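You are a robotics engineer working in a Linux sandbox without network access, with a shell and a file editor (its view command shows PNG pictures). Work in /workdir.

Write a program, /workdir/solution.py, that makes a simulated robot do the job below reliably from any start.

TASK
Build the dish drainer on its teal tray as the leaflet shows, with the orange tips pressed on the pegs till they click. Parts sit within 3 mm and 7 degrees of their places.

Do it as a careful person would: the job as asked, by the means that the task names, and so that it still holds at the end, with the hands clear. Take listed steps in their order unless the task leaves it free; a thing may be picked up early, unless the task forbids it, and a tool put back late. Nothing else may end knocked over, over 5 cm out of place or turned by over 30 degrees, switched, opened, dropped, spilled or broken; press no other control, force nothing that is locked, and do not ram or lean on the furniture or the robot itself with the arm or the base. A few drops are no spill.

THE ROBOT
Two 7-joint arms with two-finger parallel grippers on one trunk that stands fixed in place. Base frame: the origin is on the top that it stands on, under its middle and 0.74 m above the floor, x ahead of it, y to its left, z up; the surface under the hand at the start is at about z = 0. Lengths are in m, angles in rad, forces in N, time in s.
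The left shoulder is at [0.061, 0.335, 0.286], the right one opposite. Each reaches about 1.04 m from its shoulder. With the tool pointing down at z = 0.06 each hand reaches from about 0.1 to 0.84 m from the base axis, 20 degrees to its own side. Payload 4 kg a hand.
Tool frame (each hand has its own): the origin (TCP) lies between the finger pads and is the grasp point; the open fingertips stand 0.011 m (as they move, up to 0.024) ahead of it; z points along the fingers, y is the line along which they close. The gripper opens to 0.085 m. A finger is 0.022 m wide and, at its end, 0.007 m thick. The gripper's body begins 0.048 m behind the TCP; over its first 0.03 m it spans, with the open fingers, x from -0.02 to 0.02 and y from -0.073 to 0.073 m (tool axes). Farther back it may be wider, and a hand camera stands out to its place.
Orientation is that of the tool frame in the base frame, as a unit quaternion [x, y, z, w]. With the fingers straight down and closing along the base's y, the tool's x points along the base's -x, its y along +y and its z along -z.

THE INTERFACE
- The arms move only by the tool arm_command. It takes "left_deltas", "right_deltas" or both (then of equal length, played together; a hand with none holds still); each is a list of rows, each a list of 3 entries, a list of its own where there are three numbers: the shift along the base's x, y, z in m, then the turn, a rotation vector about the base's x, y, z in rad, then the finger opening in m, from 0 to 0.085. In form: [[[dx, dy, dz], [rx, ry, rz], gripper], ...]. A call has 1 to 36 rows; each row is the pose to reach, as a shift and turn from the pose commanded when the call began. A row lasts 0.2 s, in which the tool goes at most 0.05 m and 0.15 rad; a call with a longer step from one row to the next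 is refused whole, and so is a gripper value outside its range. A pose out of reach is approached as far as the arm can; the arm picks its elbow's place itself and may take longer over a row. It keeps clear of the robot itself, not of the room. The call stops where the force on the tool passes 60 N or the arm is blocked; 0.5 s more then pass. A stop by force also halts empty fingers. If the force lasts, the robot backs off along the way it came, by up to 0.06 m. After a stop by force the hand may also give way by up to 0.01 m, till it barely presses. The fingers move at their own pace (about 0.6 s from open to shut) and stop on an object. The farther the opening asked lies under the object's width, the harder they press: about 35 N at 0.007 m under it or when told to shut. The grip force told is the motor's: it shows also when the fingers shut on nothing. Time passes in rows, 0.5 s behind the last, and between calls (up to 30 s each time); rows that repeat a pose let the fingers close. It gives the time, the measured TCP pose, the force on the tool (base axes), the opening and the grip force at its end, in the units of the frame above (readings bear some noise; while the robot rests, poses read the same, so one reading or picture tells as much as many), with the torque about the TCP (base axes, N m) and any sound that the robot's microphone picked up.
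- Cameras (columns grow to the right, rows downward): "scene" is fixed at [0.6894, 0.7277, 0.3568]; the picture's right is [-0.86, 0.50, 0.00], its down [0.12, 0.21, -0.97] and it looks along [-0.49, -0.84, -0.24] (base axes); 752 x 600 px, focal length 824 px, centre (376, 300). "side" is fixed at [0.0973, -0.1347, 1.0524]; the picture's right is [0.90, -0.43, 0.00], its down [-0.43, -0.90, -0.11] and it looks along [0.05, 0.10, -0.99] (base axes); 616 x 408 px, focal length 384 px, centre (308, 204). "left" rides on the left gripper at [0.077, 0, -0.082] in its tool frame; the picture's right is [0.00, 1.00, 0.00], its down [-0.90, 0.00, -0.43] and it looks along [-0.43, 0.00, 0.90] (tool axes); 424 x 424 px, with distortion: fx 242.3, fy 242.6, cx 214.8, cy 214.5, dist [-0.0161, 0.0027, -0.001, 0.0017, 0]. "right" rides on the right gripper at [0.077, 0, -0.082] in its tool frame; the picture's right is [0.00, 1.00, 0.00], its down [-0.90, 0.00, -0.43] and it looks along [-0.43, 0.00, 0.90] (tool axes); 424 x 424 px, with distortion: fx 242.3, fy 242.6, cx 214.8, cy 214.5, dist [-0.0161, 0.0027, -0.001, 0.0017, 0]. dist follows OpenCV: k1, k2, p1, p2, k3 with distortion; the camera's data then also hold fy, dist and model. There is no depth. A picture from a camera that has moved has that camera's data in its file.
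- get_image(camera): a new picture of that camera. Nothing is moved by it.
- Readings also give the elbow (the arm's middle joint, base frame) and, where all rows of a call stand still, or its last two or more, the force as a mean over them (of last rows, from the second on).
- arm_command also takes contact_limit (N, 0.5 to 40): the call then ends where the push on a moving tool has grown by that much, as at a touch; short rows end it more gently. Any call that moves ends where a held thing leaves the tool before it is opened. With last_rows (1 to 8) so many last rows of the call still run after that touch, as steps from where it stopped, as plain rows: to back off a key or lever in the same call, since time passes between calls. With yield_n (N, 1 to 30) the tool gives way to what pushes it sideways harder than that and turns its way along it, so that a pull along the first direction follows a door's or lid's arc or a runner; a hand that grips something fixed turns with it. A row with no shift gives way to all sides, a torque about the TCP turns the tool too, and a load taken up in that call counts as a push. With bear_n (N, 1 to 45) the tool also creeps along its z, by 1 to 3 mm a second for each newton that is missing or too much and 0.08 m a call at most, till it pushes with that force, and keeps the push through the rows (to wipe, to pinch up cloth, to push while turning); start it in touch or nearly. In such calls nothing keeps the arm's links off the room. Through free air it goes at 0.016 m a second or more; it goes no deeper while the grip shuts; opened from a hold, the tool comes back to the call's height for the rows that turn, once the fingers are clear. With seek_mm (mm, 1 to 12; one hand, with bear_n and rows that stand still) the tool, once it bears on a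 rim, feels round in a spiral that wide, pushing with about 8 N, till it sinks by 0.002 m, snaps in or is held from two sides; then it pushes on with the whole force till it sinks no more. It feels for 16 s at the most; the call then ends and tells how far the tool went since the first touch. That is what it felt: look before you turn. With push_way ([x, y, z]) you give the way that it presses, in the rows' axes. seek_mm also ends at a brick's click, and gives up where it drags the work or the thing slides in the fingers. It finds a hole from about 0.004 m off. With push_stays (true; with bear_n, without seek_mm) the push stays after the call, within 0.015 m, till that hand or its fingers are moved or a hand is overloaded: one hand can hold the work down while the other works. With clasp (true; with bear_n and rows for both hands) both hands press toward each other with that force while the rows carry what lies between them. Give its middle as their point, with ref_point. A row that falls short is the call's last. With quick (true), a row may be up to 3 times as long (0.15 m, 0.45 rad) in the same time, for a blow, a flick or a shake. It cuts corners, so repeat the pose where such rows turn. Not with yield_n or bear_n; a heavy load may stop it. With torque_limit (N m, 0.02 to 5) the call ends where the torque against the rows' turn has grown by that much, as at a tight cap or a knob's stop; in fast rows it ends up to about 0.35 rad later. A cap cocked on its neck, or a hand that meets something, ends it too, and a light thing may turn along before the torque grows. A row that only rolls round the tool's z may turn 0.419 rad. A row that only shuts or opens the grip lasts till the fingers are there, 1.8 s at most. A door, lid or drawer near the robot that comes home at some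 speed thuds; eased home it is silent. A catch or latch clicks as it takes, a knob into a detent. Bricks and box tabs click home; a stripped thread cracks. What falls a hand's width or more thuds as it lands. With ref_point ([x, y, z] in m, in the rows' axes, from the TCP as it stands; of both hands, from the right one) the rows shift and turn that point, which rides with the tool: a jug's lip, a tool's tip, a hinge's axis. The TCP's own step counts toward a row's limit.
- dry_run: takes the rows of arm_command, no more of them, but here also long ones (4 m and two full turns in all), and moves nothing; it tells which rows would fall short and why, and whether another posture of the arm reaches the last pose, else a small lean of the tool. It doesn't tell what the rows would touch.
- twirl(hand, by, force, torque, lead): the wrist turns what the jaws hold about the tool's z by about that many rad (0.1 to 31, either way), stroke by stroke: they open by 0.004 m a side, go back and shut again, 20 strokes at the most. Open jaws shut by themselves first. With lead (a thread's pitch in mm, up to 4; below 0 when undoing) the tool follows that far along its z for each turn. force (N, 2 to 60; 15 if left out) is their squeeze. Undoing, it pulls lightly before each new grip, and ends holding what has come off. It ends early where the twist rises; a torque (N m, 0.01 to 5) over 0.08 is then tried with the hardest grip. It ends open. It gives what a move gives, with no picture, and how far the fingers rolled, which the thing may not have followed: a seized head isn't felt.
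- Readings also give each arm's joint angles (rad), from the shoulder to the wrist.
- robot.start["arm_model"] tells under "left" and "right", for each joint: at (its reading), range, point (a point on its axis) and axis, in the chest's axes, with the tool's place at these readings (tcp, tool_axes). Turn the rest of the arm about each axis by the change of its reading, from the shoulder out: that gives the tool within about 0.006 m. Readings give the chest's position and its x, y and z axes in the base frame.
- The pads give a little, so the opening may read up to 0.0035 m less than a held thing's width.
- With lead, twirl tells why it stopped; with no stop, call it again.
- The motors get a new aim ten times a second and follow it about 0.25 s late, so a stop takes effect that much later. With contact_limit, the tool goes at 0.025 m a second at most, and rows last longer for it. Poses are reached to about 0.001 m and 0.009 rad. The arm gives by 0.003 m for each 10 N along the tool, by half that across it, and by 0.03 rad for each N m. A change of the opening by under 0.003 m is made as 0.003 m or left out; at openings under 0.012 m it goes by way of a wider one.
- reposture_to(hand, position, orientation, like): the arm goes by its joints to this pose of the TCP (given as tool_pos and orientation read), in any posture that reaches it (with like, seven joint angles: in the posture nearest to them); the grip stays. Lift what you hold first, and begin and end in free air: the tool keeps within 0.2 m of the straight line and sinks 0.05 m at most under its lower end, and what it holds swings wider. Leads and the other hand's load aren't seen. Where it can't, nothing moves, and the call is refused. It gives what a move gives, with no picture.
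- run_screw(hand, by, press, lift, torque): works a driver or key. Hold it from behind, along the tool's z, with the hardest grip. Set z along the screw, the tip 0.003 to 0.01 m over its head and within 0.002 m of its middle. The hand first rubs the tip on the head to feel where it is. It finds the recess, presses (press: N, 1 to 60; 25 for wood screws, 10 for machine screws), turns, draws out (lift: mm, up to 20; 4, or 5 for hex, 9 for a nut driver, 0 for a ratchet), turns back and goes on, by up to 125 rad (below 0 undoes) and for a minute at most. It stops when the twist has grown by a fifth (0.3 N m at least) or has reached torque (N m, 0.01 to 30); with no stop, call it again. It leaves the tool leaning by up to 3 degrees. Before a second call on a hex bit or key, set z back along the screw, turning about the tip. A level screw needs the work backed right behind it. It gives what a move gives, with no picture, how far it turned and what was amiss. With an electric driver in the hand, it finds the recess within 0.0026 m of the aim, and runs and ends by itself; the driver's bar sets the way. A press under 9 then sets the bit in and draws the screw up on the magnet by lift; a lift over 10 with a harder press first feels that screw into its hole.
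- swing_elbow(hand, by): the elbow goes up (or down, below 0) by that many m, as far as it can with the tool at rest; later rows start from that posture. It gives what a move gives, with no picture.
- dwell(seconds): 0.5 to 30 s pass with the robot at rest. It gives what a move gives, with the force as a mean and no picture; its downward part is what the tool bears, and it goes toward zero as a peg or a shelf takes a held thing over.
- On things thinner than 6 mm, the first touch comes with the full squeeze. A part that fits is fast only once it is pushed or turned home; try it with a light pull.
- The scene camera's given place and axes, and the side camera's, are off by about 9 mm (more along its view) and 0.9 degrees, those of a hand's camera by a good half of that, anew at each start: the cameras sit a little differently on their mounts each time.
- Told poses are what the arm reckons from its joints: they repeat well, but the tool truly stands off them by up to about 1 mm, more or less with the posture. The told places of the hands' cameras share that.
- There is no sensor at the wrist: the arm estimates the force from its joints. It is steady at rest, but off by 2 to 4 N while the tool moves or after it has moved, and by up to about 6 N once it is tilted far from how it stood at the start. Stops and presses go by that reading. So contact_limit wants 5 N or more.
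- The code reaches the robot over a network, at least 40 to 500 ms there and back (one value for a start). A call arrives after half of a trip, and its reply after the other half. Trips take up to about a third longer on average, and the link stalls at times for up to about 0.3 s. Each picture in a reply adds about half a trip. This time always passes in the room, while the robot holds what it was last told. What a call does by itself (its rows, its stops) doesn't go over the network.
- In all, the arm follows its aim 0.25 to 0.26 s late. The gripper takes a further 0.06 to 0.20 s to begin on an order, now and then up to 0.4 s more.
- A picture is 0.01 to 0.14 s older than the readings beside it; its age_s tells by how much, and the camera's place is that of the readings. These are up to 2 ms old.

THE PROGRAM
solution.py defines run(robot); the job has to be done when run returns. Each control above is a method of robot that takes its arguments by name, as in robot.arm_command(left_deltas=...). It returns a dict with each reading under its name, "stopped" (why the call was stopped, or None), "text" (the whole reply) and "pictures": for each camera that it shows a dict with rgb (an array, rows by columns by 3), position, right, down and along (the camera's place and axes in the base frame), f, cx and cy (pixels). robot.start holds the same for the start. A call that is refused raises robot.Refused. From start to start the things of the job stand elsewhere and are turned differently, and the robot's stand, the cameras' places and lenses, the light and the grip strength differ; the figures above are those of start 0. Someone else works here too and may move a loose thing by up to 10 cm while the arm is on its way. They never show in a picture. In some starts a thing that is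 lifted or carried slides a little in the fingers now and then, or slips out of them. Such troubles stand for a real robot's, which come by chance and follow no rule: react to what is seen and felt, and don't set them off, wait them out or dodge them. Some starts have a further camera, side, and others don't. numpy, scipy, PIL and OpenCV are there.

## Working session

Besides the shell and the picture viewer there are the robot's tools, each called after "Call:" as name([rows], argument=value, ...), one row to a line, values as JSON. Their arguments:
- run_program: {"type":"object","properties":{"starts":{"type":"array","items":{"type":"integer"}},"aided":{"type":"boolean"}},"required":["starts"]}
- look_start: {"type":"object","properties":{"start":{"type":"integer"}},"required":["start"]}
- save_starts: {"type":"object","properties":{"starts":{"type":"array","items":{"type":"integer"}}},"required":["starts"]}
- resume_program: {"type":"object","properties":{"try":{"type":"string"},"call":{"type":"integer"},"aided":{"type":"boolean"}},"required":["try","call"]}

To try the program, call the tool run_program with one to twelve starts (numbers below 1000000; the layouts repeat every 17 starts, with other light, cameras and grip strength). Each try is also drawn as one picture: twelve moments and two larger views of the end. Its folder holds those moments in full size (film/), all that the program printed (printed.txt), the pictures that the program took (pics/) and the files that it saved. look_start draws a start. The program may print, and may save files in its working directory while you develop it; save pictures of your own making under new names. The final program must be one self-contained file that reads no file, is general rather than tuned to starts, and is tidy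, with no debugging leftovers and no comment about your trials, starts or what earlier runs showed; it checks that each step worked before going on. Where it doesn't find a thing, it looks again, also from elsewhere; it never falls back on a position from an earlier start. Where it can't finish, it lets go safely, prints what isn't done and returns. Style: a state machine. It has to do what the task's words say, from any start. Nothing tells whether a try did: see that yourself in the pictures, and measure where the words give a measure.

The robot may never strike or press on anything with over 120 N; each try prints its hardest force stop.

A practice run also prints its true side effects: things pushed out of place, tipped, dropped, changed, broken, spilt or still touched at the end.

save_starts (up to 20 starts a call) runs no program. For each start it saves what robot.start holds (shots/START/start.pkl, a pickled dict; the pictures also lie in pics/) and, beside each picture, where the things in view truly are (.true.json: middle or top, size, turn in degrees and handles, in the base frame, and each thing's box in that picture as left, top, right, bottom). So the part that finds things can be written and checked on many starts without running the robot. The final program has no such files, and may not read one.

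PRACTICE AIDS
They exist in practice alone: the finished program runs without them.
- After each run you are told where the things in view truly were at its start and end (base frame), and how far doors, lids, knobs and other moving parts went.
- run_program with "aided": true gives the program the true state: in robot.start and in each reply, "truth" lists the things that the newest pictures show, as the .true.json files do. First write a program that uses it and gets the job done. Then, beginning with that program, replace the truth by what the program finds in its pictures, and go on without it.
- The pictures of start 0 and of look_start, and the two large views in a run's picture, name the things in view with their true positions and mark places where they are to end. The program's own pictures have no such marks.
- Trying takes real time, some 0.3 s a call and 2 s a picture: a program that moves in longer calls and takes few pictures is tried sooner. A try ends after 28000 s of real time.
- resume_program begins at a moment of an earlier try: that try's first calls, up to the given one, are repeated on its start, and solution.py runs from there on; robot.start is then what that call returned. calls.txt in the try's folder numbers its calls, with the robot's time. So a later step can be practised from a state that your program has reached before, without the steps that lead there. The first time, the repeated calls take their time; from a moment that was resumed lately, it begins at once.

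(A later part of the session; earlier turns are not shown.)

```bash
cd /workdir; cat src/b_kit.py src/h_table.py
```

```text
# ---------------------------------------------------------------- shapes

TEAL, PALE, GREY, PAPER, ORANGE, YELLOW, WOOD, DARK = range(8)


class Solids:
    """Boxes and cylinders (round about their z), each with a pose and half sizes."""

    def __init__(self, poses=(), halves=(), rounds=()):
        self.poses = np.reshape(poses, (-1, 4, 4))
        self.halves = np.reshape(halves, (-1, 3))
        self.rounds = np.array(rounds, bool)

    def __add__(self, other):
        return Solids(np.r_[self.poses, other.poses], np.r_[self.halves, other.halves],
                      np.r_[self.rounds, other.rounds])

    def at(self, pose):
        return Solids(pose @ self.poses, self.halves, self.rounds)

    def grown(self, by):
        return Solids(self.poses, self.halves + by, self.rounds)

    def near(self, point, within):
        keep = self.distances(point[None])[:, 0] < within
        return Solids(self.poses[keep], self.halves[keep], self.rounds[keep])

    def local(self, points):
        return (points - self.poses[:, None, :3, 3]) @ self.poses[:, :3, :3]

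    def distances(self, points):
        """Signed distance from each solid (rows) to each point (columns)."""
        local = np.abs(self.local(points))
        local[self.rounds, :, 0] = np.hypot(local[self.rounds, :, 0], local[self.rounds, :, 1])
        beyond = local - self.halves[:, None]
        beyond[self.rounds, :, 1] = -1
        return np.linalg.norm(np.maximum(beyond, 0), axis=-1) + np.minimum(beyond.max(-1), 0)

    def distance(self, points):
        return self.distances(points).min(0, initial=1.0)

    def hide(self, eye, points):
        """Which of the points lie behind or inside a solid, seen from the eye."""
        start = self.local(eye[None])
        way = self.local(points) - start + 1e-12
        middle, spread = -start / way, self.halves[:, None] / np.abs(way)
        flat = (way[..., :2] ** 2).sum(-1)
        closest = -(way[..., :2] * start[..., :2]).sum(-1) / flat
        chord = closest ** 2 + (self.halves[:, :1] ** 2 - (start[..., :2] ** 2).sum(-1)) / flat
        middle[self.rounds, :, :2] = closest[self.rounds, :, None]
        spread[self.rounds, :, :2] = np.sqrt(np.maximum(chord[self.rounds, :, None], 0))
        enter, leave = (middle - spread).max(-1), (middle + spread).min(-1)
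        return (np.maximum(enter, 0) < np.minimum(leave, 1)).any(0)

    def skin(self, spacing):
        """Points along the long edges and round the rims, for clearance tests."""
        points = []
        for pose, half, is_round in zip(self.poses, self.halves, self.rounds):
            heights = np.linspace(-1, 1, 2 + int(2 * half[2] / max(spacing, half[:2].min())))
            angle, z = grid(np.arange(8) * math.pi / 4, heights)
            across = np.c_[np.cos(angle), np.sin(angle)]
            points.append(moved(pose, np.c_[across if is_round else np.round(across), z] * half))
        return np.concatenate(points)


class Shape:
    """A rigid thing: solids that hide and collide, and edge samples that show in a picture.

    It is described in mm. An edge sample holds a point, the edge's direction, the way into the
    material (none for the side of a tube), the radius that the edge is rounded with, the colour on
    its inner side and whether it also shows where it is not part of the outline.
    """

    def __init__(self, name, colour, spacing=3.0):
        self.name, self.colour, self.spacing = name, colour, spacing
        self.solids, self.edges = Solids(), np.zeros((0, 12))

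    def skin(self):
        return self.solids.skin(10 * MM)

    def middle(self):
        return (self.skin.min(0) + self.skin.max(0)) / 2

    def solid(self, pose, half, is_round=False):
        scaled = frame(pose[:3, 3] * MM, pose[:3, :3])
        self.solids += Solids(scaled, np.multiply(half, MM), [is_round])

    def samples(self, points, along, inward=(0, 0, 0), radius=0.0, colour=None, inner=False):
        rows = np.zeros((len(points), 12))
        rows[:, :3], rows[:, 3:6], rows[:, 6:9] = points * MM, unit(along), unit(np.array(inward, float))
        rows[:, 9:] = radius * MM, self.colour if colour is None else colour, inner
        self.edges = np.r_[self.edges, rows]

    def line(self, start, end, inward=(0, 0, 0), least=1, **look):
        way = np.subtract(end, start)
        count = max(least, round(np.linalg.norm(way) / self.spacing))
        self.samples(start + np.outer((np.arange(count) + 0.5) / count, way), way, inward, **look)

    def ring(self, pose, radius, rise, **look):
        """A circle round the pose's z; its material lies above it (rise 1) or below it (rise -1)."""
        angle = np.linspace(0, 2 * math.pi, 24, endpoint=False)
        out = np.c_[np.cos(angle), np.sin(angle), 0 * angle]
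        axes = pose[:3, :3].T
        self.samples(moved(pose, out * radius), np.cross([0, 0, 1], out) @ axes, ([0, 0, rise] - out) @ axes, **look)

    def rod(self, start, end, radius, ends=(), colour=None, outline=True, inner=False):
        """A cylinder; `ends` holds -1 where its first rim shows and 1 where its last one does."""
        way = np.subtract(end, start)
        half = np.linalg.norm(way) / 2
        pose = frame(np.add(start, end) / 2, Rotation.align_vectors([way], [[0, 0, 1]])[0].as_matrix())
        self.solid(pose, (radius, radius, half), True)
        if outline:
            self.line(start, end, radius=radius, colour=colour)
            self.line(end, start, radius=radius, colour=colour)
        for side in ends:
            self.ring(pose @ shift(z=side * half), radius, -side, colour=colour, inner=inner and side > 0)

    def block(self, low, high):
        self.solid(shift(*np.add(low, high) / 2), np.subtract(high, low) / 2)

    def walls(self, middle, half, foot, top):
        """Four walls, 3 mm thick, round a rectangle."""
        for axis, side in zip(*grid([0, 1], [-1, 1])):
            way = np.eye(2)[axis]
            self.solid(shift(*(middle + side * way * np.subtract(half, 1.5)), (foot + top) / 2),
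                       (*np.where(way, 1.5, half), (top - foot) / 2))

    def outline(self, low, high, rounding=0.0, top=False):
        """The twelve edges of a box; with `top` the upper four also count inside the outline."""
        middle, half = np.add(low, high) / 2, np.subtract(high, low) / 2 - rounding
        for axis in range(3):
            for corner in zip(*grid([-1, 1], [-1, 1])):
                out, way = np.insert(corner, axis, 0), np.eye(3)[axis]
                start, end = middle + half * (out - way), middle + half * (out + way)
                self.line(start, end, -out, 6, radius=rounding, inner=top and out[2] > 0)

    def carrying(self, riders, with_edges):
        """This shape joined with others, given as (shape, pose) pairs; a filled socket shows no rim."""
        whole = Shape(self.name, self.colour)
        whole.solids, whole.edges = self.solids, self.edges
        for shape, pose in riders:
            whole.solids += shape.solids.at(pose)
            whole.edges = whole.edges[shape.solids.at(pose).distance(whole.edges[:, :3]) > 1.8 * MM]
            if with_edges:
                rows = shape.edges.copy()
                rows[:, :9] = (rows[:, :9].reshape(-1, 3) @ pose[:3, :3].T).reshape(-1, 9)
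                rows[:, :3] += pose[:3, 3]
                whole.edges = np.r_[whole.edges, rows]
        return whole


# ---------------------------------------------------------------- the kit (mm)

HOOP_SOCKETS = (-108.5, -76.5, -44.5, -12.5)
PEG_SOCKETS = ((36, 42), (96, -42), (36, -42))
RECESS = (96.5, 25.5)


def tray_shape():
    tray = Shape("tray", TEAL, 4.0)
    tray.block((-134.5, -71.5, 0), (134.5, 71.5, 14))
    tray.walls((0, 0), (134.5, 71.5), 12, 17.5)
    tray.walls(RECESS, (31, 38), 12, 26)
    tray.outline((-135, -72, 0), (135, 72, 18), rounding=1)
    sockets = [(x, y, 30, 8, 4.3) for x in HOOP_SOCKETS for y in (-40, 40)]
    for x, y, top, outer, bore in sockets + [(x, y, 34, 10.5, 6.3) for x, y in PEG_SOCKETS]:
        tray.rod((x, y, 12), (x, y, top - 1.6), outer, outline=False)
        tray.ring(shift(x, y, top - 1.6), bore, 0, colour=DARK, inner=True)
    return tray


def hoop_shape():
    hoop = Shape("hoop", PALE)
    hoop.rod((0, -19, 84.5), (0, 19, 84.5), 6.5, ends=(-1, 1), colour=GREY)
    for side in (-1, 1):
        bend = [(0, side * (25 + 15 * math.cos(a)), 69.5 + 15 * math.sin(a)) for a in np.arange(5) * math.pi / 8]
        hoop.rod((0, side * 40, 0), bend[0], 4, ends=(-1,))
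        for start, end in zip(bend, bend[1:] + [(0, side * 20, 84.5)]):
            hoop.rod(start, end, 4)
        hoop.ring(shift(0, side * 20, 84.5) @ turn("x", -side * math.pi / 2), 4, 1, inner=True)
    return hoop


def cup_shape():
    cup = Shape("cup", PALE, 4.0)
    cup.outline((-27, -34, 0), (27, 34, 78), top=True)
    cup.block((-27, -34, 0), (27, 34, 4))
    cup.walls((0, 0), (27, 34), 0, 78)
    for side in (-1, 1):
        cup.line((side * 24, -31, 78), (side * 24, 31, 78), (side, 0, -1), inner=True)
        cup.line((-24, side * 31, 78), (24, side * 31, 78), (0, side, -1), inner=True)
    return cup


def divider_shape():
    divider = Shape("divider", YELLOW)
    divider.block((-23.3, -1.7, 0), (23.3, 1.7, 76))
    divider.outline((-23.3, -1.5, 0), (23.3, 1.5, 76), top=True)
    divider.block((-13.2, -5.2, 76), (13.2, 5.2, 93.2))
    divider.outline((-14, -6, 76), (14, 6, 94), rounding=2.5)
    return divider


def peg_shape():
    peg = Shape("peg", WOOD)
    peg.rod((0, 0, 0), (0, 0, 94.5), 6, ends=(-1, 1), inner=True)
    peg.rod((0, 0, 94.5), (0, 0, 104), 4, ends=(1,), inner=True)
    return peg


def tip_shape():
    tip = Shape("tip", ORANGE, 2.0)
    tip.rod((0, 0, 0), (0, 0, 13.5), 9.5, ends=(-1, 1))
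    tip.rod((0, 0, 13.5), (0, 0, 17), 6, ends=(1,), outline=False, inner=True)
    return tip


def stand_shape(name, half_x, half_y, height):
    stand = Shape(name, WOOD, 5.0)
    stand.block((-half_x, -half_y, 0), (half_x, half_y, height))
    stand.outline((-half_x, -half_y, 0), (half_x, half_y, height), top=True)
    return stand


def leaflet_shape():
    """A page that leans back on a prop, with its foot along x."""
    leaflet = Shape("leaflet", PAPER, 10.0)
    page = shift(0, -96, 6.5) @ turn("x", 60 * DEG)
    leaflet.solid(page @ shift(0, 148, -8), (211, 152, 8))
    leaflet.block((-211, -20, 0), (211, 96, 100))
    leaflet.block((-211, -95, -20), (211, -20, 8))
    corners = moved(page, np.array([(-211, 0, 0), (211, 0, 0), (211, 300, 0), (-211, 300, 0)], float))
    for start, end in zip(corners, np.roll(corners, -1, 0)):
        leaflet.line(start, end, corners.mean(0) - (start + end) / 2, inner=True)
    return leaflet


TRAY, HOOP, CUP, DIVIDER, PEG, TIP, LEAFLET = (
    make() for make in (tray_shape, hoop_shape, cup_shape, divider_shape, peg_shape, tip_shape, leaflet_shape))
WALL = Shape("wall", PALE)
WALL.block((0, -1000, 0), (200, 1000, 1000))
HOOP_STAND = stand_shape("hoop stand", 75, 52, 26)
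PEG_STAND = stand_shape("peg stand", 32, 90, 28)
STOCK = {
    HOOP_STAND: [(HOOP, shift(x * MM, 0, 8 * MM)) for x in (-60, -20, 20, 60)],
    PEG_STAND: [(DIVIDER, shift(0, 66 * MM, 8 * MM))] + [(PEG, shift(0, y * MM, 8 * MM)) for y in (20, -24, -68)],
}


# ---------------------------------------------------------------- what is on the table

SEEN = {TRAY: 0.56, HOOP_STAND: 0.38, PEG_STAND: 0.38, LEAFLET: 0.3, HOOP: 0.44, CUP: 0.4, DIVIDER: 0.28, PEG: 0.35, TIP: 0.25}
ON_TABLE = spread_of((3, 3, 1), (0.25, 0.25, 2.5))
LOOSE = spread_of((3, 3, 0.6), (0.5, 0.5, 2.5))
IN_SOCKET = spread_of((0.7, 0.7, 1.2), (1.5, 2, 1.5))
IN_BORE = spread_of((0.5, 0.5, 0.8), (0.7, 0.7, 1.5))
IN_STAND = spread_of((1.4, 1.4, 0.5), (3, 4, 3))
LOOK_ALIKE = np.array([turn("x", flip) @ shift(z=z * MM) for flip in (0, math.pi) for z in (-9, 0, 9)])


def look_for(whole, shape, views, others, count):
    """Fits, best first, for `count` things of a shape that stand on the table where its colour shows."""
    kind = KINDS[shape]
    mark, span = np.multiply(kind.mark, MM), 2 * math.pi / kind.turns
    reach = np.linalg.norm(shape.skin[:, :2] - mark[:2], axis=1).max()
    poses = turn("z", np.linspace(0, span, math.ceil(span / min(0.018 / reach, 0.53)), endpoint=False)) @ shift(*-mark[:2])
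    guesses = [shift(*spot[:2]) @ poses for spot in patches(views, others, kind.colour, mark[2], kind.patch * MM, 4 * count)]
    return search(whole, guesses, kind.doubt * MM, views, others, spread_of((6, 6, 2), (0.7, 0.7, 5)), 3 + 2 * count)


def at_rest(shape, pose):
    """The pose of a loose part, laid just on the table where it nearly is; a lying rod keeps its x upright."""
    if KINDS[shape].turns > 2 and abs(pose[2, 2]) < 0.9:
        pose = pose @ turn("z", math.atan2(-pose[2, 1], -pose[2, 0]))
    middle, points = moved(pose, shape.middle[None])[0], moved(pose, shape.skin)
    for rest, _ in rests(shape):
        yaw = pose[:3, :3] @ rest[:3, :3].T
        laid = shift(*middle[:2]) @ turn("z", math.atan2(yaw[1, 0] - yaw[0, 1], yaw[0, 0] + yaw[1, 1])) @ rest
        if np.linalg.norm(moved(laid, shape.skin) - points, axis=1).max() < 4 * MM:
            return laid
    return pose


def misfit(pose, seat):
    """How far a part's foot is beside and above its seat, and how much it leans there."""
    offset = inverse(seat) @ pose
    return math.hypot(*offset[:2, 3]), offset[2, 3], math.acos(min(offset[2, 2], 1))


class Table:
    """The things that have been found, and how they ride on each other."""

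    def __init__(self):
        self.bodies, self.lost = [], []

    def add(self, shape, pose, host=None, seat=None):
        body = Body(shape, pose, host, seat)
        self.bodies.append(body)
        for part, place in STOCK.get(shape, ()):
            self.add(part, pose @ place, body, place)
        return body

    def having(self, shape):
        return [body for body in self.bodies if body.shape is shape]

    def riders(self, body):
        """Everything that moves along with a body."""
        direct = [other for other in self.bodies if other.host is body]
        return direct + [rider for other in direct for rider in self.riders(other)]

    def known(self, *without):
        return [body for body in self.bodies if body not in without and body not in self.lost]

    def solids(self, *without):
        return sum((body.shape.solids.at(body.pose) for body in self.known(*without)), ROBOT_SOLIDS)

    def apart(self, body):
        """A body's shape together with its riders, and the solids of everything else."""
        riders = self.riders(body)
        whole = body.shape.carrying([(r.shape, inverse(body.pose) @ r.pose) for r in riders], body.shape in STOCK)
        return whole, self.solids(body, *riders).grown(MM)

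    def move(self, body, pose):
        for rider in self.riders(body):
            rider.pose = pose @ inverse(body.pose) @ rider.pose
        body.pose = pose

    def confirm(self, body, views):
        """Refits a body where it is believed to be; tells whether it shows there."""
        if body.host:
            spread = IN_STAND if body.host.shape in STOCK else IN_BORE if body.shape is PEG else IN_SOCKET
            expected, pivot = body.host.pose @ body.seat, None
        elif body.shape in (TRAY, LEAFLET, *STOCK):
            expected, spread, pivot = levelled(body.pose), ON_TABLE, None
        else:
            expected, spread, pivot = at_rest(body.shape, body.pose), LOOSE, shift(*moved(body.pose, body.shape.middle[None])[0])
        whole, others = self.apart(body)
        found = fit(whole, expected, views, others, spread, pivot)
        shows = found.quality > SEEN[body.shape]
        if shows:
            self.move(body, found.pose)
        return shows

    def reverse(self, body, views):
        """Turns a loose cup or peg end for end if the views show it that way round; tells whether they do."""
        middle, others = shift(*body.shape.middle), self.solids(body).grown(MM)
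        turned = body.pose @ middle @ turn("x", math.pi) @ inverse(middle)
        if body.shape is PEG:
            as_it_is, other_way = (fit(PEG, pose, views, others, LOOSE, shift(*(pose @ middle)[:3, 3])) for pose in (body.pose, turned))
            wrong = other_way.evidence > 1.2 * as_it_is.evidence + 4
        else:
            wrong = body.shape is CUP and mouth_evidence(body.pose, views, others) < 0
        if wrong:
            self.move(body, turned)
        return wrong

    def register(self, view, body):
        """Shifts a view's camera so that the view agrees with where a body is known to be."""
        whole, others = self.apart(body)
        found = fit(whole, body.pose, [view], others, ON_TABLE)
        if found.quality > SEEN[body.shape]:
            view.told = body.pose @ inverse(found.pose) @ view.told

    def discover(self, shape, views, count):
        """Adds up to `count` things of a shape that stand on the table anywhere in the views."""
        whole, added = shape.carrying(STOCK.get(shape, ()), True), []
        for found in look_for(whole, shape, views, self.solids().grown(MM), count):
            new = all(gap(found.pose, body.pose)[0] > 15 * MM for body in added)
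            if new and len(added) < count and found.quality > KINDS[shape].sure:
                added.append(self.add(shape, found.pose))
        return added

    def discover_leaflets(self, views):
        """Adds the leaflets that stand along the back of the table, and the wall behind them."""
        guesses = [shift(0.56, y) @ turn("z", np.radians(np.arange(-108, -70, 6))) for y in np.arange(-0.7, 0.5, 0.15)]
        for found in search(LEAFLET, guesses, 0.1, views, self.solids(), spread_of((8, 8, 3), (0.7, 0.7, 4)), 12):
            if found.quality > SEEN[LEAFLET] and all(gap(found.pose, body.pose)[0] > 0.4 for body in self.having(LEAFLET)):
                self.add(LEAFLET, levelled(found.pose))
        if self.having(LEAFLET) and not self.having(WALL):
            self.add(WALL, shift(max(body.pose[0, 3] for body in self.having(LEAFLET)) + 0.13))

    def may_be(self, body, found):
        """Whether a fit is over the table, clear of other bodies, and not a doubtful one that the jaws disproved."""
        shape, points = body.shape, moved(found.pose, body.shape.skin)
        disproved = shape.solids.at(found.pose).distance(np.reshape(body.not_at, (-1, 3))).min(initial=1.0) < 0
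        least = 0.58 if disproved else max(KINDS[shape].sure, SEEN[shape] - 0.05)
        return (found.quality > least and found.evidence > 30 and points[:, 2].min() > -5 * MM
                and (self.solids(body, *self.riders(body)).distance(points) < -2 * MM).mean() < 0.35
                and all((shape.solids.at(other.pose).distance(points) < 2 * MM).mean() < 0.3
                        for other in self.known(body) if other.shape is shape))

    def rediscover(self, body, views, seats=()):
        """Finds a body that was moved or has fallen, maybe into one of the seats; tells whether it did."""
        shape, (whole, others), middle = body.shape, self.apart(body), shift(*body.shape.middle)

        def fitted(poses):
            return [fit(whole, pose, best_views(views, shape, pose, others, 4), others, spread_of(2.5, 3), pose @ middle)
                    for pose in poses]

        def best(fits):
            return max((found for found in fits if self.may_be(body, found)), key=lambda found: found.evidence, default=None)

        if shape in (TRAY, *STOCK):
            found = best(look_for(whole, shape, views, others, 1))
        else:
            found = best(fitted([*hunt(shape, body.pose[:3, 3], views, self.known(body), others), *seats]))
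            found = found and best([found, *fitted(found.pose @ middle @ LOOK_ALIKE @ inverse(middle))])
        if found:
            body.host = None
            self.move(body, at_rest(shape, found.pose))
            self.reverse(body, views)
        return bool(found)
```

```bash
cd /workdir; cat src/e_plan.py
```

```text
# ---------------------------------------------------------------- things, and what the leaflet asks for

@dataclass(frozen=True)
class Grip:
    """A way to pinch a part (mm, degrees): the point, the yaws of the jaws and the width there."""
    point: tuple
    yaws: tuple
    width: float
    lines: str  # the part's axes that lie flat on the pads: one for a rod, two for a face
    bites: tuple  # how far the fingertips may reach past the point, best first
    cost: float = 0.0
    shallow: tuple = ()  # from the side, how little the fingers' corners may reach past it, to spare the table

    @property
    def firm(self):
        """Whether the pads lie on faces, so that the part can't roll between them."""
        return len(self.lines) > 1

    def pinch(self, grasp):
        """The frame on the part, at the point, with its y across the pads and its z as upright as that allows."""
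        across = unit(grasp[:3, 1] * [axis not in self.lines for axis in "xyz"])
        forward = unit(np.cross(across, [0, 0, 1]))
        return frame(np.multiply(self.point, MM), np.c_[forward, across, np.cross(forward, across)])

    def settled(self, grasp):
        """The nearest tool pose on the part in which the pads lie flat on it."""
        pinch = self.pinch(grasp)
        local = inverse(pinch) @ grasp
        local = frame([0, 0, 0], Rotation.align_vectors([[0, 1, 0]], [local[:3, 1]])[0].as_matrix()) @ local
        return pinch @ shift(y=-local[1, 3]) @ local

    def play(self, sliding):
        """How much the part may shift and turn between the pads, in the frame of the pinch."""
        roll, spin = {"y": (3, 0.5), "z": (0.3, 3)}.get(self.lines, (0.5, 1))
        return spread_of((1.2, 0.4, 5 if sliding else 1), (roll * (1 + sliding), 7 if sliding else 1.5, spin))


@dataclass(frozen=True)
class Kind:
    """How a shape is looked for and handled (mm, degrees)."""
    mark: tuple  # the middle of a patch that shows from above
    colour: int
    patch: float  # how wide that patch is
    doubt: float  # how far from the mark it may seem to lie
    sure: float  # from this quality on, a fit that was searched for counts
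    turns: int  # in so many equal turns about its z the shape looks the same
    depth: float = 0.0  # how deep it goes into its seat
    rests: tuple = ()  # how it may lie on the table: axis, degrees, and the cost of leaving it so
    grips: tuple = ()


ALL_ROUND = tuple(range(0, 360, 15))
KINDS = {
    TRAY: Kind((0, 0, 18), TEAL, 200, 72, 0.25, 1),
    HOOP_STAND: Kind((0, 0, 94), GREY, 20, 70, 0.36, 2),
    PEG_STAND: Kind((0, 66, 92), YELLOW, 25, 15, 0.33, 1),
    HOOP: Kind((0, 0, 84.5), GREY, 20, 18, 0.4, 2, 16, (("y", 88, 0), ("y", -88, 0), ("z", 0, 30)), (
        Grip((0, 0, 84.5), (90, 270), 13, "y", (12, 8, 4)),
        *(Grip((0, side * 40, z), ALL_ROUND, 8, "z", (6,), cost, (3, 1.8)) for side in (-1, 1) for z, cost in ((58, 4), (25, 6))))),
    CUP: Kind((0, 0, 70), GREY, 70, 24, 0.48, 2, 12,
              (("z", 0, 0), ("y", 90, 3), ("y", -90, 3), ("x", 90, 3), ("x", -90, 3), ("x", 180, math.inf)), (
        *(Grip((0, 0, z), (90, 270), 54, "yz", (12,), cost) for z, cost in ((62, 0), (45, 2), (22, 3))),
        *(Grip((0, 0, z), (0, 180), 68, "xz", (12,), cost) for z, cost in ((62, 0.3), (45, 2.3), (22, 3.3))))),
    DIVIDER: Kind((0, 0, 60), YELLOW, 40, 24, 0.45, 2, 74, (("x", 87, 0), ("x", -87, 0), ("z", 0, 30)), (
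        Grip((0, 0, 86), (0, 180), 12, "xz", (11, 7)), Grip((0, 0, 86), (90, 270), 28, "yz", (6,), 3, (3.5,)),
        Grip((0, 0, 40), (90, 270), 46.6, "z", (6,), 6, (2,)))),
    PEG: Kind((0, 0, 52), WOOD, 20, 24, 0.43, 24, 20, (("y", 90, 0), ("z", 0, 8)), tuple(
        Grip((0, 0, z), ALL_ROUND, 12, "z", (12, 6), cost, (3.8,)) for z, cost in ((82, 0), (55, 3), (20, 4)))),
    TIP: Kind((0, 0, 9), ORANGE, 19, 6, 0.4, 24, 10.5, (("z", 0, 0), ("y", 90, 3), ("y", 180, math.inf)), (
        Grip((0, 0, 8), ALL_ROUND, 19, "z", (5.5, 4, 2.5, 1, -0.5, -2), 0, (5,)),)),
}


@dataclass(eq=False)
class Body:
    """A thing on the table. On a host it has a seat there, and moves along with it."""
    shape: Shape
    pose: np.ndarray
    host: "Body" = None
    seat: np.ndarray = None
    not_at: tuple = ()  # points at which it seemed to be, but the jaws shut on nothing


@dataclass(eq=False)
class Slot:
    """Where a part belongs: its seat on the part in another slot."""
    name: str
    shape: Shape
    base: "Slot" = None
    seat: np.ndarray = None
    part: Body = None
    setbacks: int = 0

    @property
    def depth(self):
        return KINDS[self.shape].depth * MM


def leaflet_slots():
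    """The leaflet's steps in their order, the tray first."""
    tray = Slot("tray", TRAY)
    hoops = [Slot(f"hoop {i + 1}", HOOP, tray, shift(x * MM, 0, 14 * MM)) for i, x in enumerate(HOOP_SOCKETS)]
    cup = Slot("cutlery cup", CUP, tray, shift(RECESS[0] * MM, RECESS[1] * MM, 14 * MM))
    divider = Slot("divider", DIVIDER, cup, shift(z=4 * MM))
    pegs = [Slot(f"peg {i + 1}", PEG, tray, shift(x * MM, y * MM, 14 * MM)) for i, (x, y) in enumerate(PEG_SOCKETS)]
    tips = [Slot(f"tip {i + 1}", TIP, peg, shift(z=94.5 * MM)) for i, peg in enumerate(pegs)]
    return [tray, *hoops, cup, divider, *pegs, *tips]


def fixed_solids():
    """The robot's own camera post and the feet of its arms."""
    robot = Shape("robot", DARK)
    robot.rod((0, 0, 0), (0, 0, 90), 48)
    robot.block((-80, -28, 70), (72, 28, 125))
    robot.rod((0, 0, 100), (-150, 0, 800), 25)
    for side in (-1, 1):
        robot.rod((60, side * 330, 0), (60, side * 330, 350), 55)
    return robot.solids


ROBOT_SOLIDS = fixed_solids()


# ---------------------------------------------------------------- planning

CRUISE = 0.14  # what travels stays over this height, above every part
TAKING_PLAY, LEAVING_PLAY = 14 * MM, 9 * MM  # the jaws open this much wider than a part
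LEANS = np.radians([0, 8, 16, 23, 30, 37, 45, 53, 60, 68, *range(75, 300, 15), *range(-60, 0, 10)])


@functools.lru_cache(maxsize=None)
def hand_skin(opening_mm):
    return (hand_solids(opening_mm) + CAMERA_SOLIDS).skin(7 * MM)


def clearance(points, poses, obstacles):
    """The least distance from the obstacles of points that ride through the poses."""
    least = 1.0
    for pose in poses:
        world = moved(pose, points)
        low = world[world[:, 2] < 0.13]
        near = obstacles.near(pose[:3, 3], 0.3)
        tall = near.poses[:, 2, 3] + near.halves.max(1) > 0.125
        least = min(least, Solids(near.poses[tall], near.halves[tall], near.rounds[tall]).distance(world).min(),
                    near.near(pose[:3, 3], 0.16).distance(low).min(initial=1.0))
    return least


def lifted(pose, points, level=CRUISE):
    """The pose raised till the points that ride on it are all over a level."""
    return shift(z=max(0.0, level - moved(pose, points)[:, 2].min())) @ pose


def route(hand, start, goal, points, obstacles, lowest=CRUISE):
    """Row poses up, across (by a detour if need be) and down that keep the riding points clear, or None."""
    random = np.random.default_rng(0)
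    for detour, level in zip(*grid([0, 0.25, 0.25, 0.5, 0.5, 0.5], np.arange(lowest, 0.45, 0.04))):
        up, over = lifted(start, points, level), lifted(goal, points, level)
        midway = (posture_for(hand, up) + posture_for(hand, over)) / 2 + random.normal(size=6) * detour
        via = [tool_for(hand, np.clip(midway, POSTURE_LOW + 0.1, POSTURE_HIGH - 0.1))] if detour else []
        across = [row for leg in itertools.pairwise([up, *via, over]) for row in sweep(hand, *leg)]
        enough = min(0.025, clearance(points, [up, over], obstacles)) - MM
        if clearance(points, across, obstacles) > enough and moved(np.array(across), points)[..., 2].min() > lowest - 0.008:
            return straight(start, up) + [up] + across + [over] + straight(over, goal)
    return None


def reach_cost(hand, tools):
    """How awkward the tool poses are for an arm; infinite where it can't take them."""
    room, wrist = joint_room(hand, tools), tools[..., :2, 3] - WRIST_TO_TOOL * tools[..., :2, 2]
    beyond = np.maximum(tools[..., 1, 3] * (-1 if hand == "left" else 1) - 0.1, 0)
    crossed = (np.linalg.norm(wrist - SHOULDER[OTHER[hand]][:2], axis=-1) < 0.2) | ((beyond > 0) & (wrist[..., 0] < 0.08))
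    return np.where((room < 0) | crossed, np.inf, 6 * np.maximum(0.14 - room, 0) + 10 * beyond)


def room_cost(tool, opening, width, obstacles):
    """How tight it is for the hand to come straight down to a pose and work its jaws there."""
    wide, shut = hand_skin(round(opening / MM)), hand_skin(round(width / MM))
    if moved(tool, shut)[:, 2].min() < 1.5 * MM:
        return np.inf
    gap_left = clearance(wide, shift(z=np.array([0, 0.015, 0.04, 0.09])) @ tool, obstacles)
    return np.inf if gap_left < 1.5 * MM else 2.5 * max(1 - gap_left / 0.012, 0) ** 2 + max(1 - gap_left / 0.03, 0) / 3


def blind_cost(shape, pose, grasp, obstacles):
    """How much of a part's foot is hidden from the hand's camera just before it goes into its seat."""
    over = shift(z=(KINDS[shape].depth + 3) * MM) @ pose
    feet = moved(over, shape.skin[shape.skin[:, 2] < MM])
    return 3 * obstacles.near(feet[0], 0.2).hide((over @ grasp @ CAMERA_ON_TOOL)[:3, 3], feet).mean()


@dataclass
class Plan:
    """One part's way: the tool's pose on the part, and how the part is to end."""
    hand: str
    part: Body
    grip: Grip
    grasp: np.ndarray
    ending: np.ndarray  # its turn in the seat or, where it is only put aside, its pose on the table
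    cost: float
    aside: bool
    jams: int = 0

    @property
    def width(self):
        return self.grip.width * MM

    def resembles(self, other):
        distance, angle = gap(self.grasp, other.grasp)
        return self.hand == other.hand and self.part is other.part and distance < 0.02 and angle < 0.45


@functools.lru_cache(maxsize=None)
def grasps_of(shape):
    """Every tool pose on a shape, with its grip and its cost."""
    rows = []
    for grip in KINDS[shape].grips:
        yaw, lean, bite = grid(np.radians(grip.yaws), LEANS, np.array(grip.bites) * MM)
        poses = (shift(*np.multiply(grip.point, MM)) @ turn("z", yaw) @ turn("y", -lean) @ TOOL_DOWN
                 @ shift(z=bite - fingertip(grip.width * MM)))
        line = np.eye(3)["xyz".index(grip.lines[-1])]
        across = poses[:, :3, 2] - np.outer(poses[:, :3, 2] @ line, line)
        reach = bite * np.linalg.norm(across, axis=1) + FINGER_HALF * np.abs(poses[:, :3, 2] @ line)
        costs = grip.cost + (bite.max() - bite) * 80
        rows += itertools.compress(zip(poses, itertools.repeat(grip), costs), reach > 5 * MM)
        sideways = (np.linalg.norm(across, axis=1) > 0.3) & (bite == bite.min())
        for shallow in grip.shallow:
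            drawn_back = shift(*(unit(across) * (shallow * MM - reach)[:, None]).T) @ poses
            rows += itertools.compress(zip(drawn_back, itertools.repeat(grip), costs + 2.5 / shallow), sideways)
    return [np.array(column) for column in zip(*rows)]


def working_cost(hand, tools):
    """How awkward it is to come down to these tool poses; the camera sees best when it leans down."""
    pitch, roll = np.arctan2(-tools[..., 2, 0], -tools[..., 2, 2]), np.abs(tools[..., 2, 1])
    cost = reach_cost(hand, tools) + reach_cost(hand, shift(z=0.12) @ tools) / 2 + np.maximum(0.8 * pitch, -3 * pitch)
    return np.where((np.abs(pitch) > 72 * DEG) | (roll > 0.6), np.inf, cost + 3 * roll)


def plans_for(part, seat, obstacles, hand_costs, held=None):
    """Ways to bring a part to a seat, or with no seat to a free place of the table, best first.

    With `held` (grasp, grip) the part is in the hand already.
    """
    grasps, grips, costs = (np.array([value]) for value in (*held, 0.0)) if held else grasps_of(part.shape)
    if seat is None:
        endings, ending_costs = free_places(part, obstacles)
    else:
        endings, ending_costs = turn("z", np.linspace(0, 2 * math.pi, KINDS[part.shape].turns, endpoint=False)), 0
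        costs = costs + 10 * np.maximum(np.arccos(np.clip(-grasps[:, 2, 2], -1, 1)) - 35 * DEG, 0)
    picks, targets, options, known = part.pose @ grasps, endings if seat is None else seat @ endings, [], {}
    for hand, hand_cost in hand_costs.items():
        taking = hand_cost + costs + (0 if held else working_cost(hand, picks))
        for g in np.flatnonzero(np.isfinite(taking)):
            puts = targets @ grasps[g]
            travel = np.abs(posture_for(hand, puts) - posture_for(hand, picks[g])).sum(-1)
            total = taking[g] + 0.06 * travel + working_cost(hand, puts) + ending_costs
            options += [(total[e], hand, g, e) for e in np.flatnonzero(np.isfinite(total))]

    def room(tool, grip, play):
        key = (np.round(tool, 4) + 0.0).tobytes()
        if key not in known:
            known[key] = room_cost(tool, grip.width * MM + play, grip.width * MM, obstacles)
        return known[key]

    waiting = []
    for cost, hand, g, e in sorted(options, key=lambda option: option[0]):
        while waiting and waiting[0].cost <= cost:
            yield waiting.pop(0)
        cost += 0 if held else room(picks[g], grips[g], TAKING_PLAY)
        cost += room(targets[e] @ grasps[g], grips[g], LEAVING_PLAY) if np.isfinite(cost) else 0
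        if np.isfinite(cost):
            cost += 0 if seat is None else blind_cost(part.shape, targets[e], grasps[g], obstacles)
            waiting.append(Plan(hand, part, grips[g], grasps[g], endings[e], cost, seat is None))
            waiting.sort(key=lambda plan: plan.cost)
    yield from waiting


def rests(shape):
    """The ways in which a shape rests on a level, with its middle over the origin, and what each costs."""
    for axis, degrees, cost in KINDS[shape].rests:
        pose = turn(axis, degrees * DEG) @ shift(*-shape.middle)
        yield shift(z=-moved(pose, shape.skin)[:, 2].min()) @ pose, cost


def free_places(part, obstacles):
    """Poses in which a part may be put on the clearest spots of the table, and their costs."""
    spots = np.c_[(*grid(np.arange(0.14, 0.5, 0.02), np.arange(-0.34, 0.35, 0.02), [0.0]),)]
    room = np.minimum(obstacles.distance(spots + [0, 0, 0.015]), 0.09) - 0.03 * np.linalg.norm(spots - part.pose[:3, 3], axis=1)
    poses, costs = [], []
    for _ in range(4):
        spot = spots[np.argmax(room)]
        room[np.linalg.norm(spots - spot, axis=1) < 0.14] = -1
        for (rest, cost), yaw in itertools.product(rests(part.shape), np.radians(ALL_ROUND[::2])):
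            poses.append(shift(*spot) @ turn("z", yaw) @ rest)
            costs.append(cost if clearance(part.shape.skin, poses[-1:], obstacles) > 6 * MM else np.inf)
    return np.array(poses), np.array(costs)


def way_round(part, seat, obstacles, asides):
    """Of plans that put a part aside, the one from which it is best brought to its seat; or None."""
    rated, fruitful = {}, 0
    for plan in asides:
        if plan.ending.tobytes() not in rated:
            onward = next(plans_for(Body(part.shape, plan.ending), seat, obstacles, dict.fromkeys(HANDS, 0)), None)
            rated[plan.ending.tobytes()] = dataclasses.replace(plan, cost=plan.cost + (onward.cost + 1 if onward else 40))
            fruitful += onward is not None
            if fruitful > 3 or len(rated) > 30:
                break
    return min(rated.values(), key=lambda plan: plan.cost, default=None)


def looking_at(target, distance, yaw, slant):
    """Tool poses whose camera sees a point from a distance, `slant` off the vertical, above the fingers."""
    camera = (shift(*target) @ turn("z", yaw) @ turn("y", -slant) @ shift(z=distance) @ turn("y", -0.15)
              @ TOOL_DOWN @ turn("z", 90 * DEG))
    return camera @ inverse(CAMERA_ON_TOOL)


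def viewpoints(hand, start, points, obstacles, target, distance, slants, count, lowest=CRUISE, along=(0, 0, 0)):
    """Up to `count` clear tool poses that see a point from different sides, in a short order.

    Those are preferred that look along the line given by `along`.
    """
    yaw, slant = grid(np.radians(ALL_ROUND), np.radians(slants))
    tools = looking_at(target, distance, yaw, slant)
    travel = np.abs(posture_for(hand, tools) - posture_for(hand, start)).sum(-1)
    costs = reach_cost(hand, tools) + 0.1 * travel - 3 * np.abs((tools @ CAMERA_ON_TOOL)[:, :3, 2] @ along)
    costs += 4 * obstacles.hide(np.array(target, float), (tools @ CAMERA_ON_TOOL)[:, :3, 3])
    costs[moved(tools, points)[..., 2].min(-1) < lowest] = np.inf
    chosen = []
    while len(chosen) < count and np.isfinite(costs.min()):
        best = np.argmin(costs)
        costs[best] = np.inf
        clear = clearance(points, tools[best][None], obstacles) > 0.03 and obstacles.distance(forearm(hand, tools[best])).min() > 0.09
        if clear and route(hand, start, tools[best], points, obstacles, lowest - 0.01):
            chosen.append(tools[best])
            costs += 3 * np.exp(4 * (np.cos(yaw - yaw[best]) - 1)) + 0.2 * (slant == slant[best])
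    chosen.sort(key=lambda tool: posture_for(hand, tool)[-1])
    rolls = [abs(posture_for(hand, tool)[-1] - posture_for(hand, start)[-1]) for tool in chosen]
    return chosen if not chosen or rolls[0] <= rolls[-1] else chosen[::-1]


def parking(hand):
    side = 1 if hand == "left" else -1
    return shift(0.24, side * 0.56, 0.35) @ turn("z", -side * 100 * DEG) @ TOOL_DOWN
```

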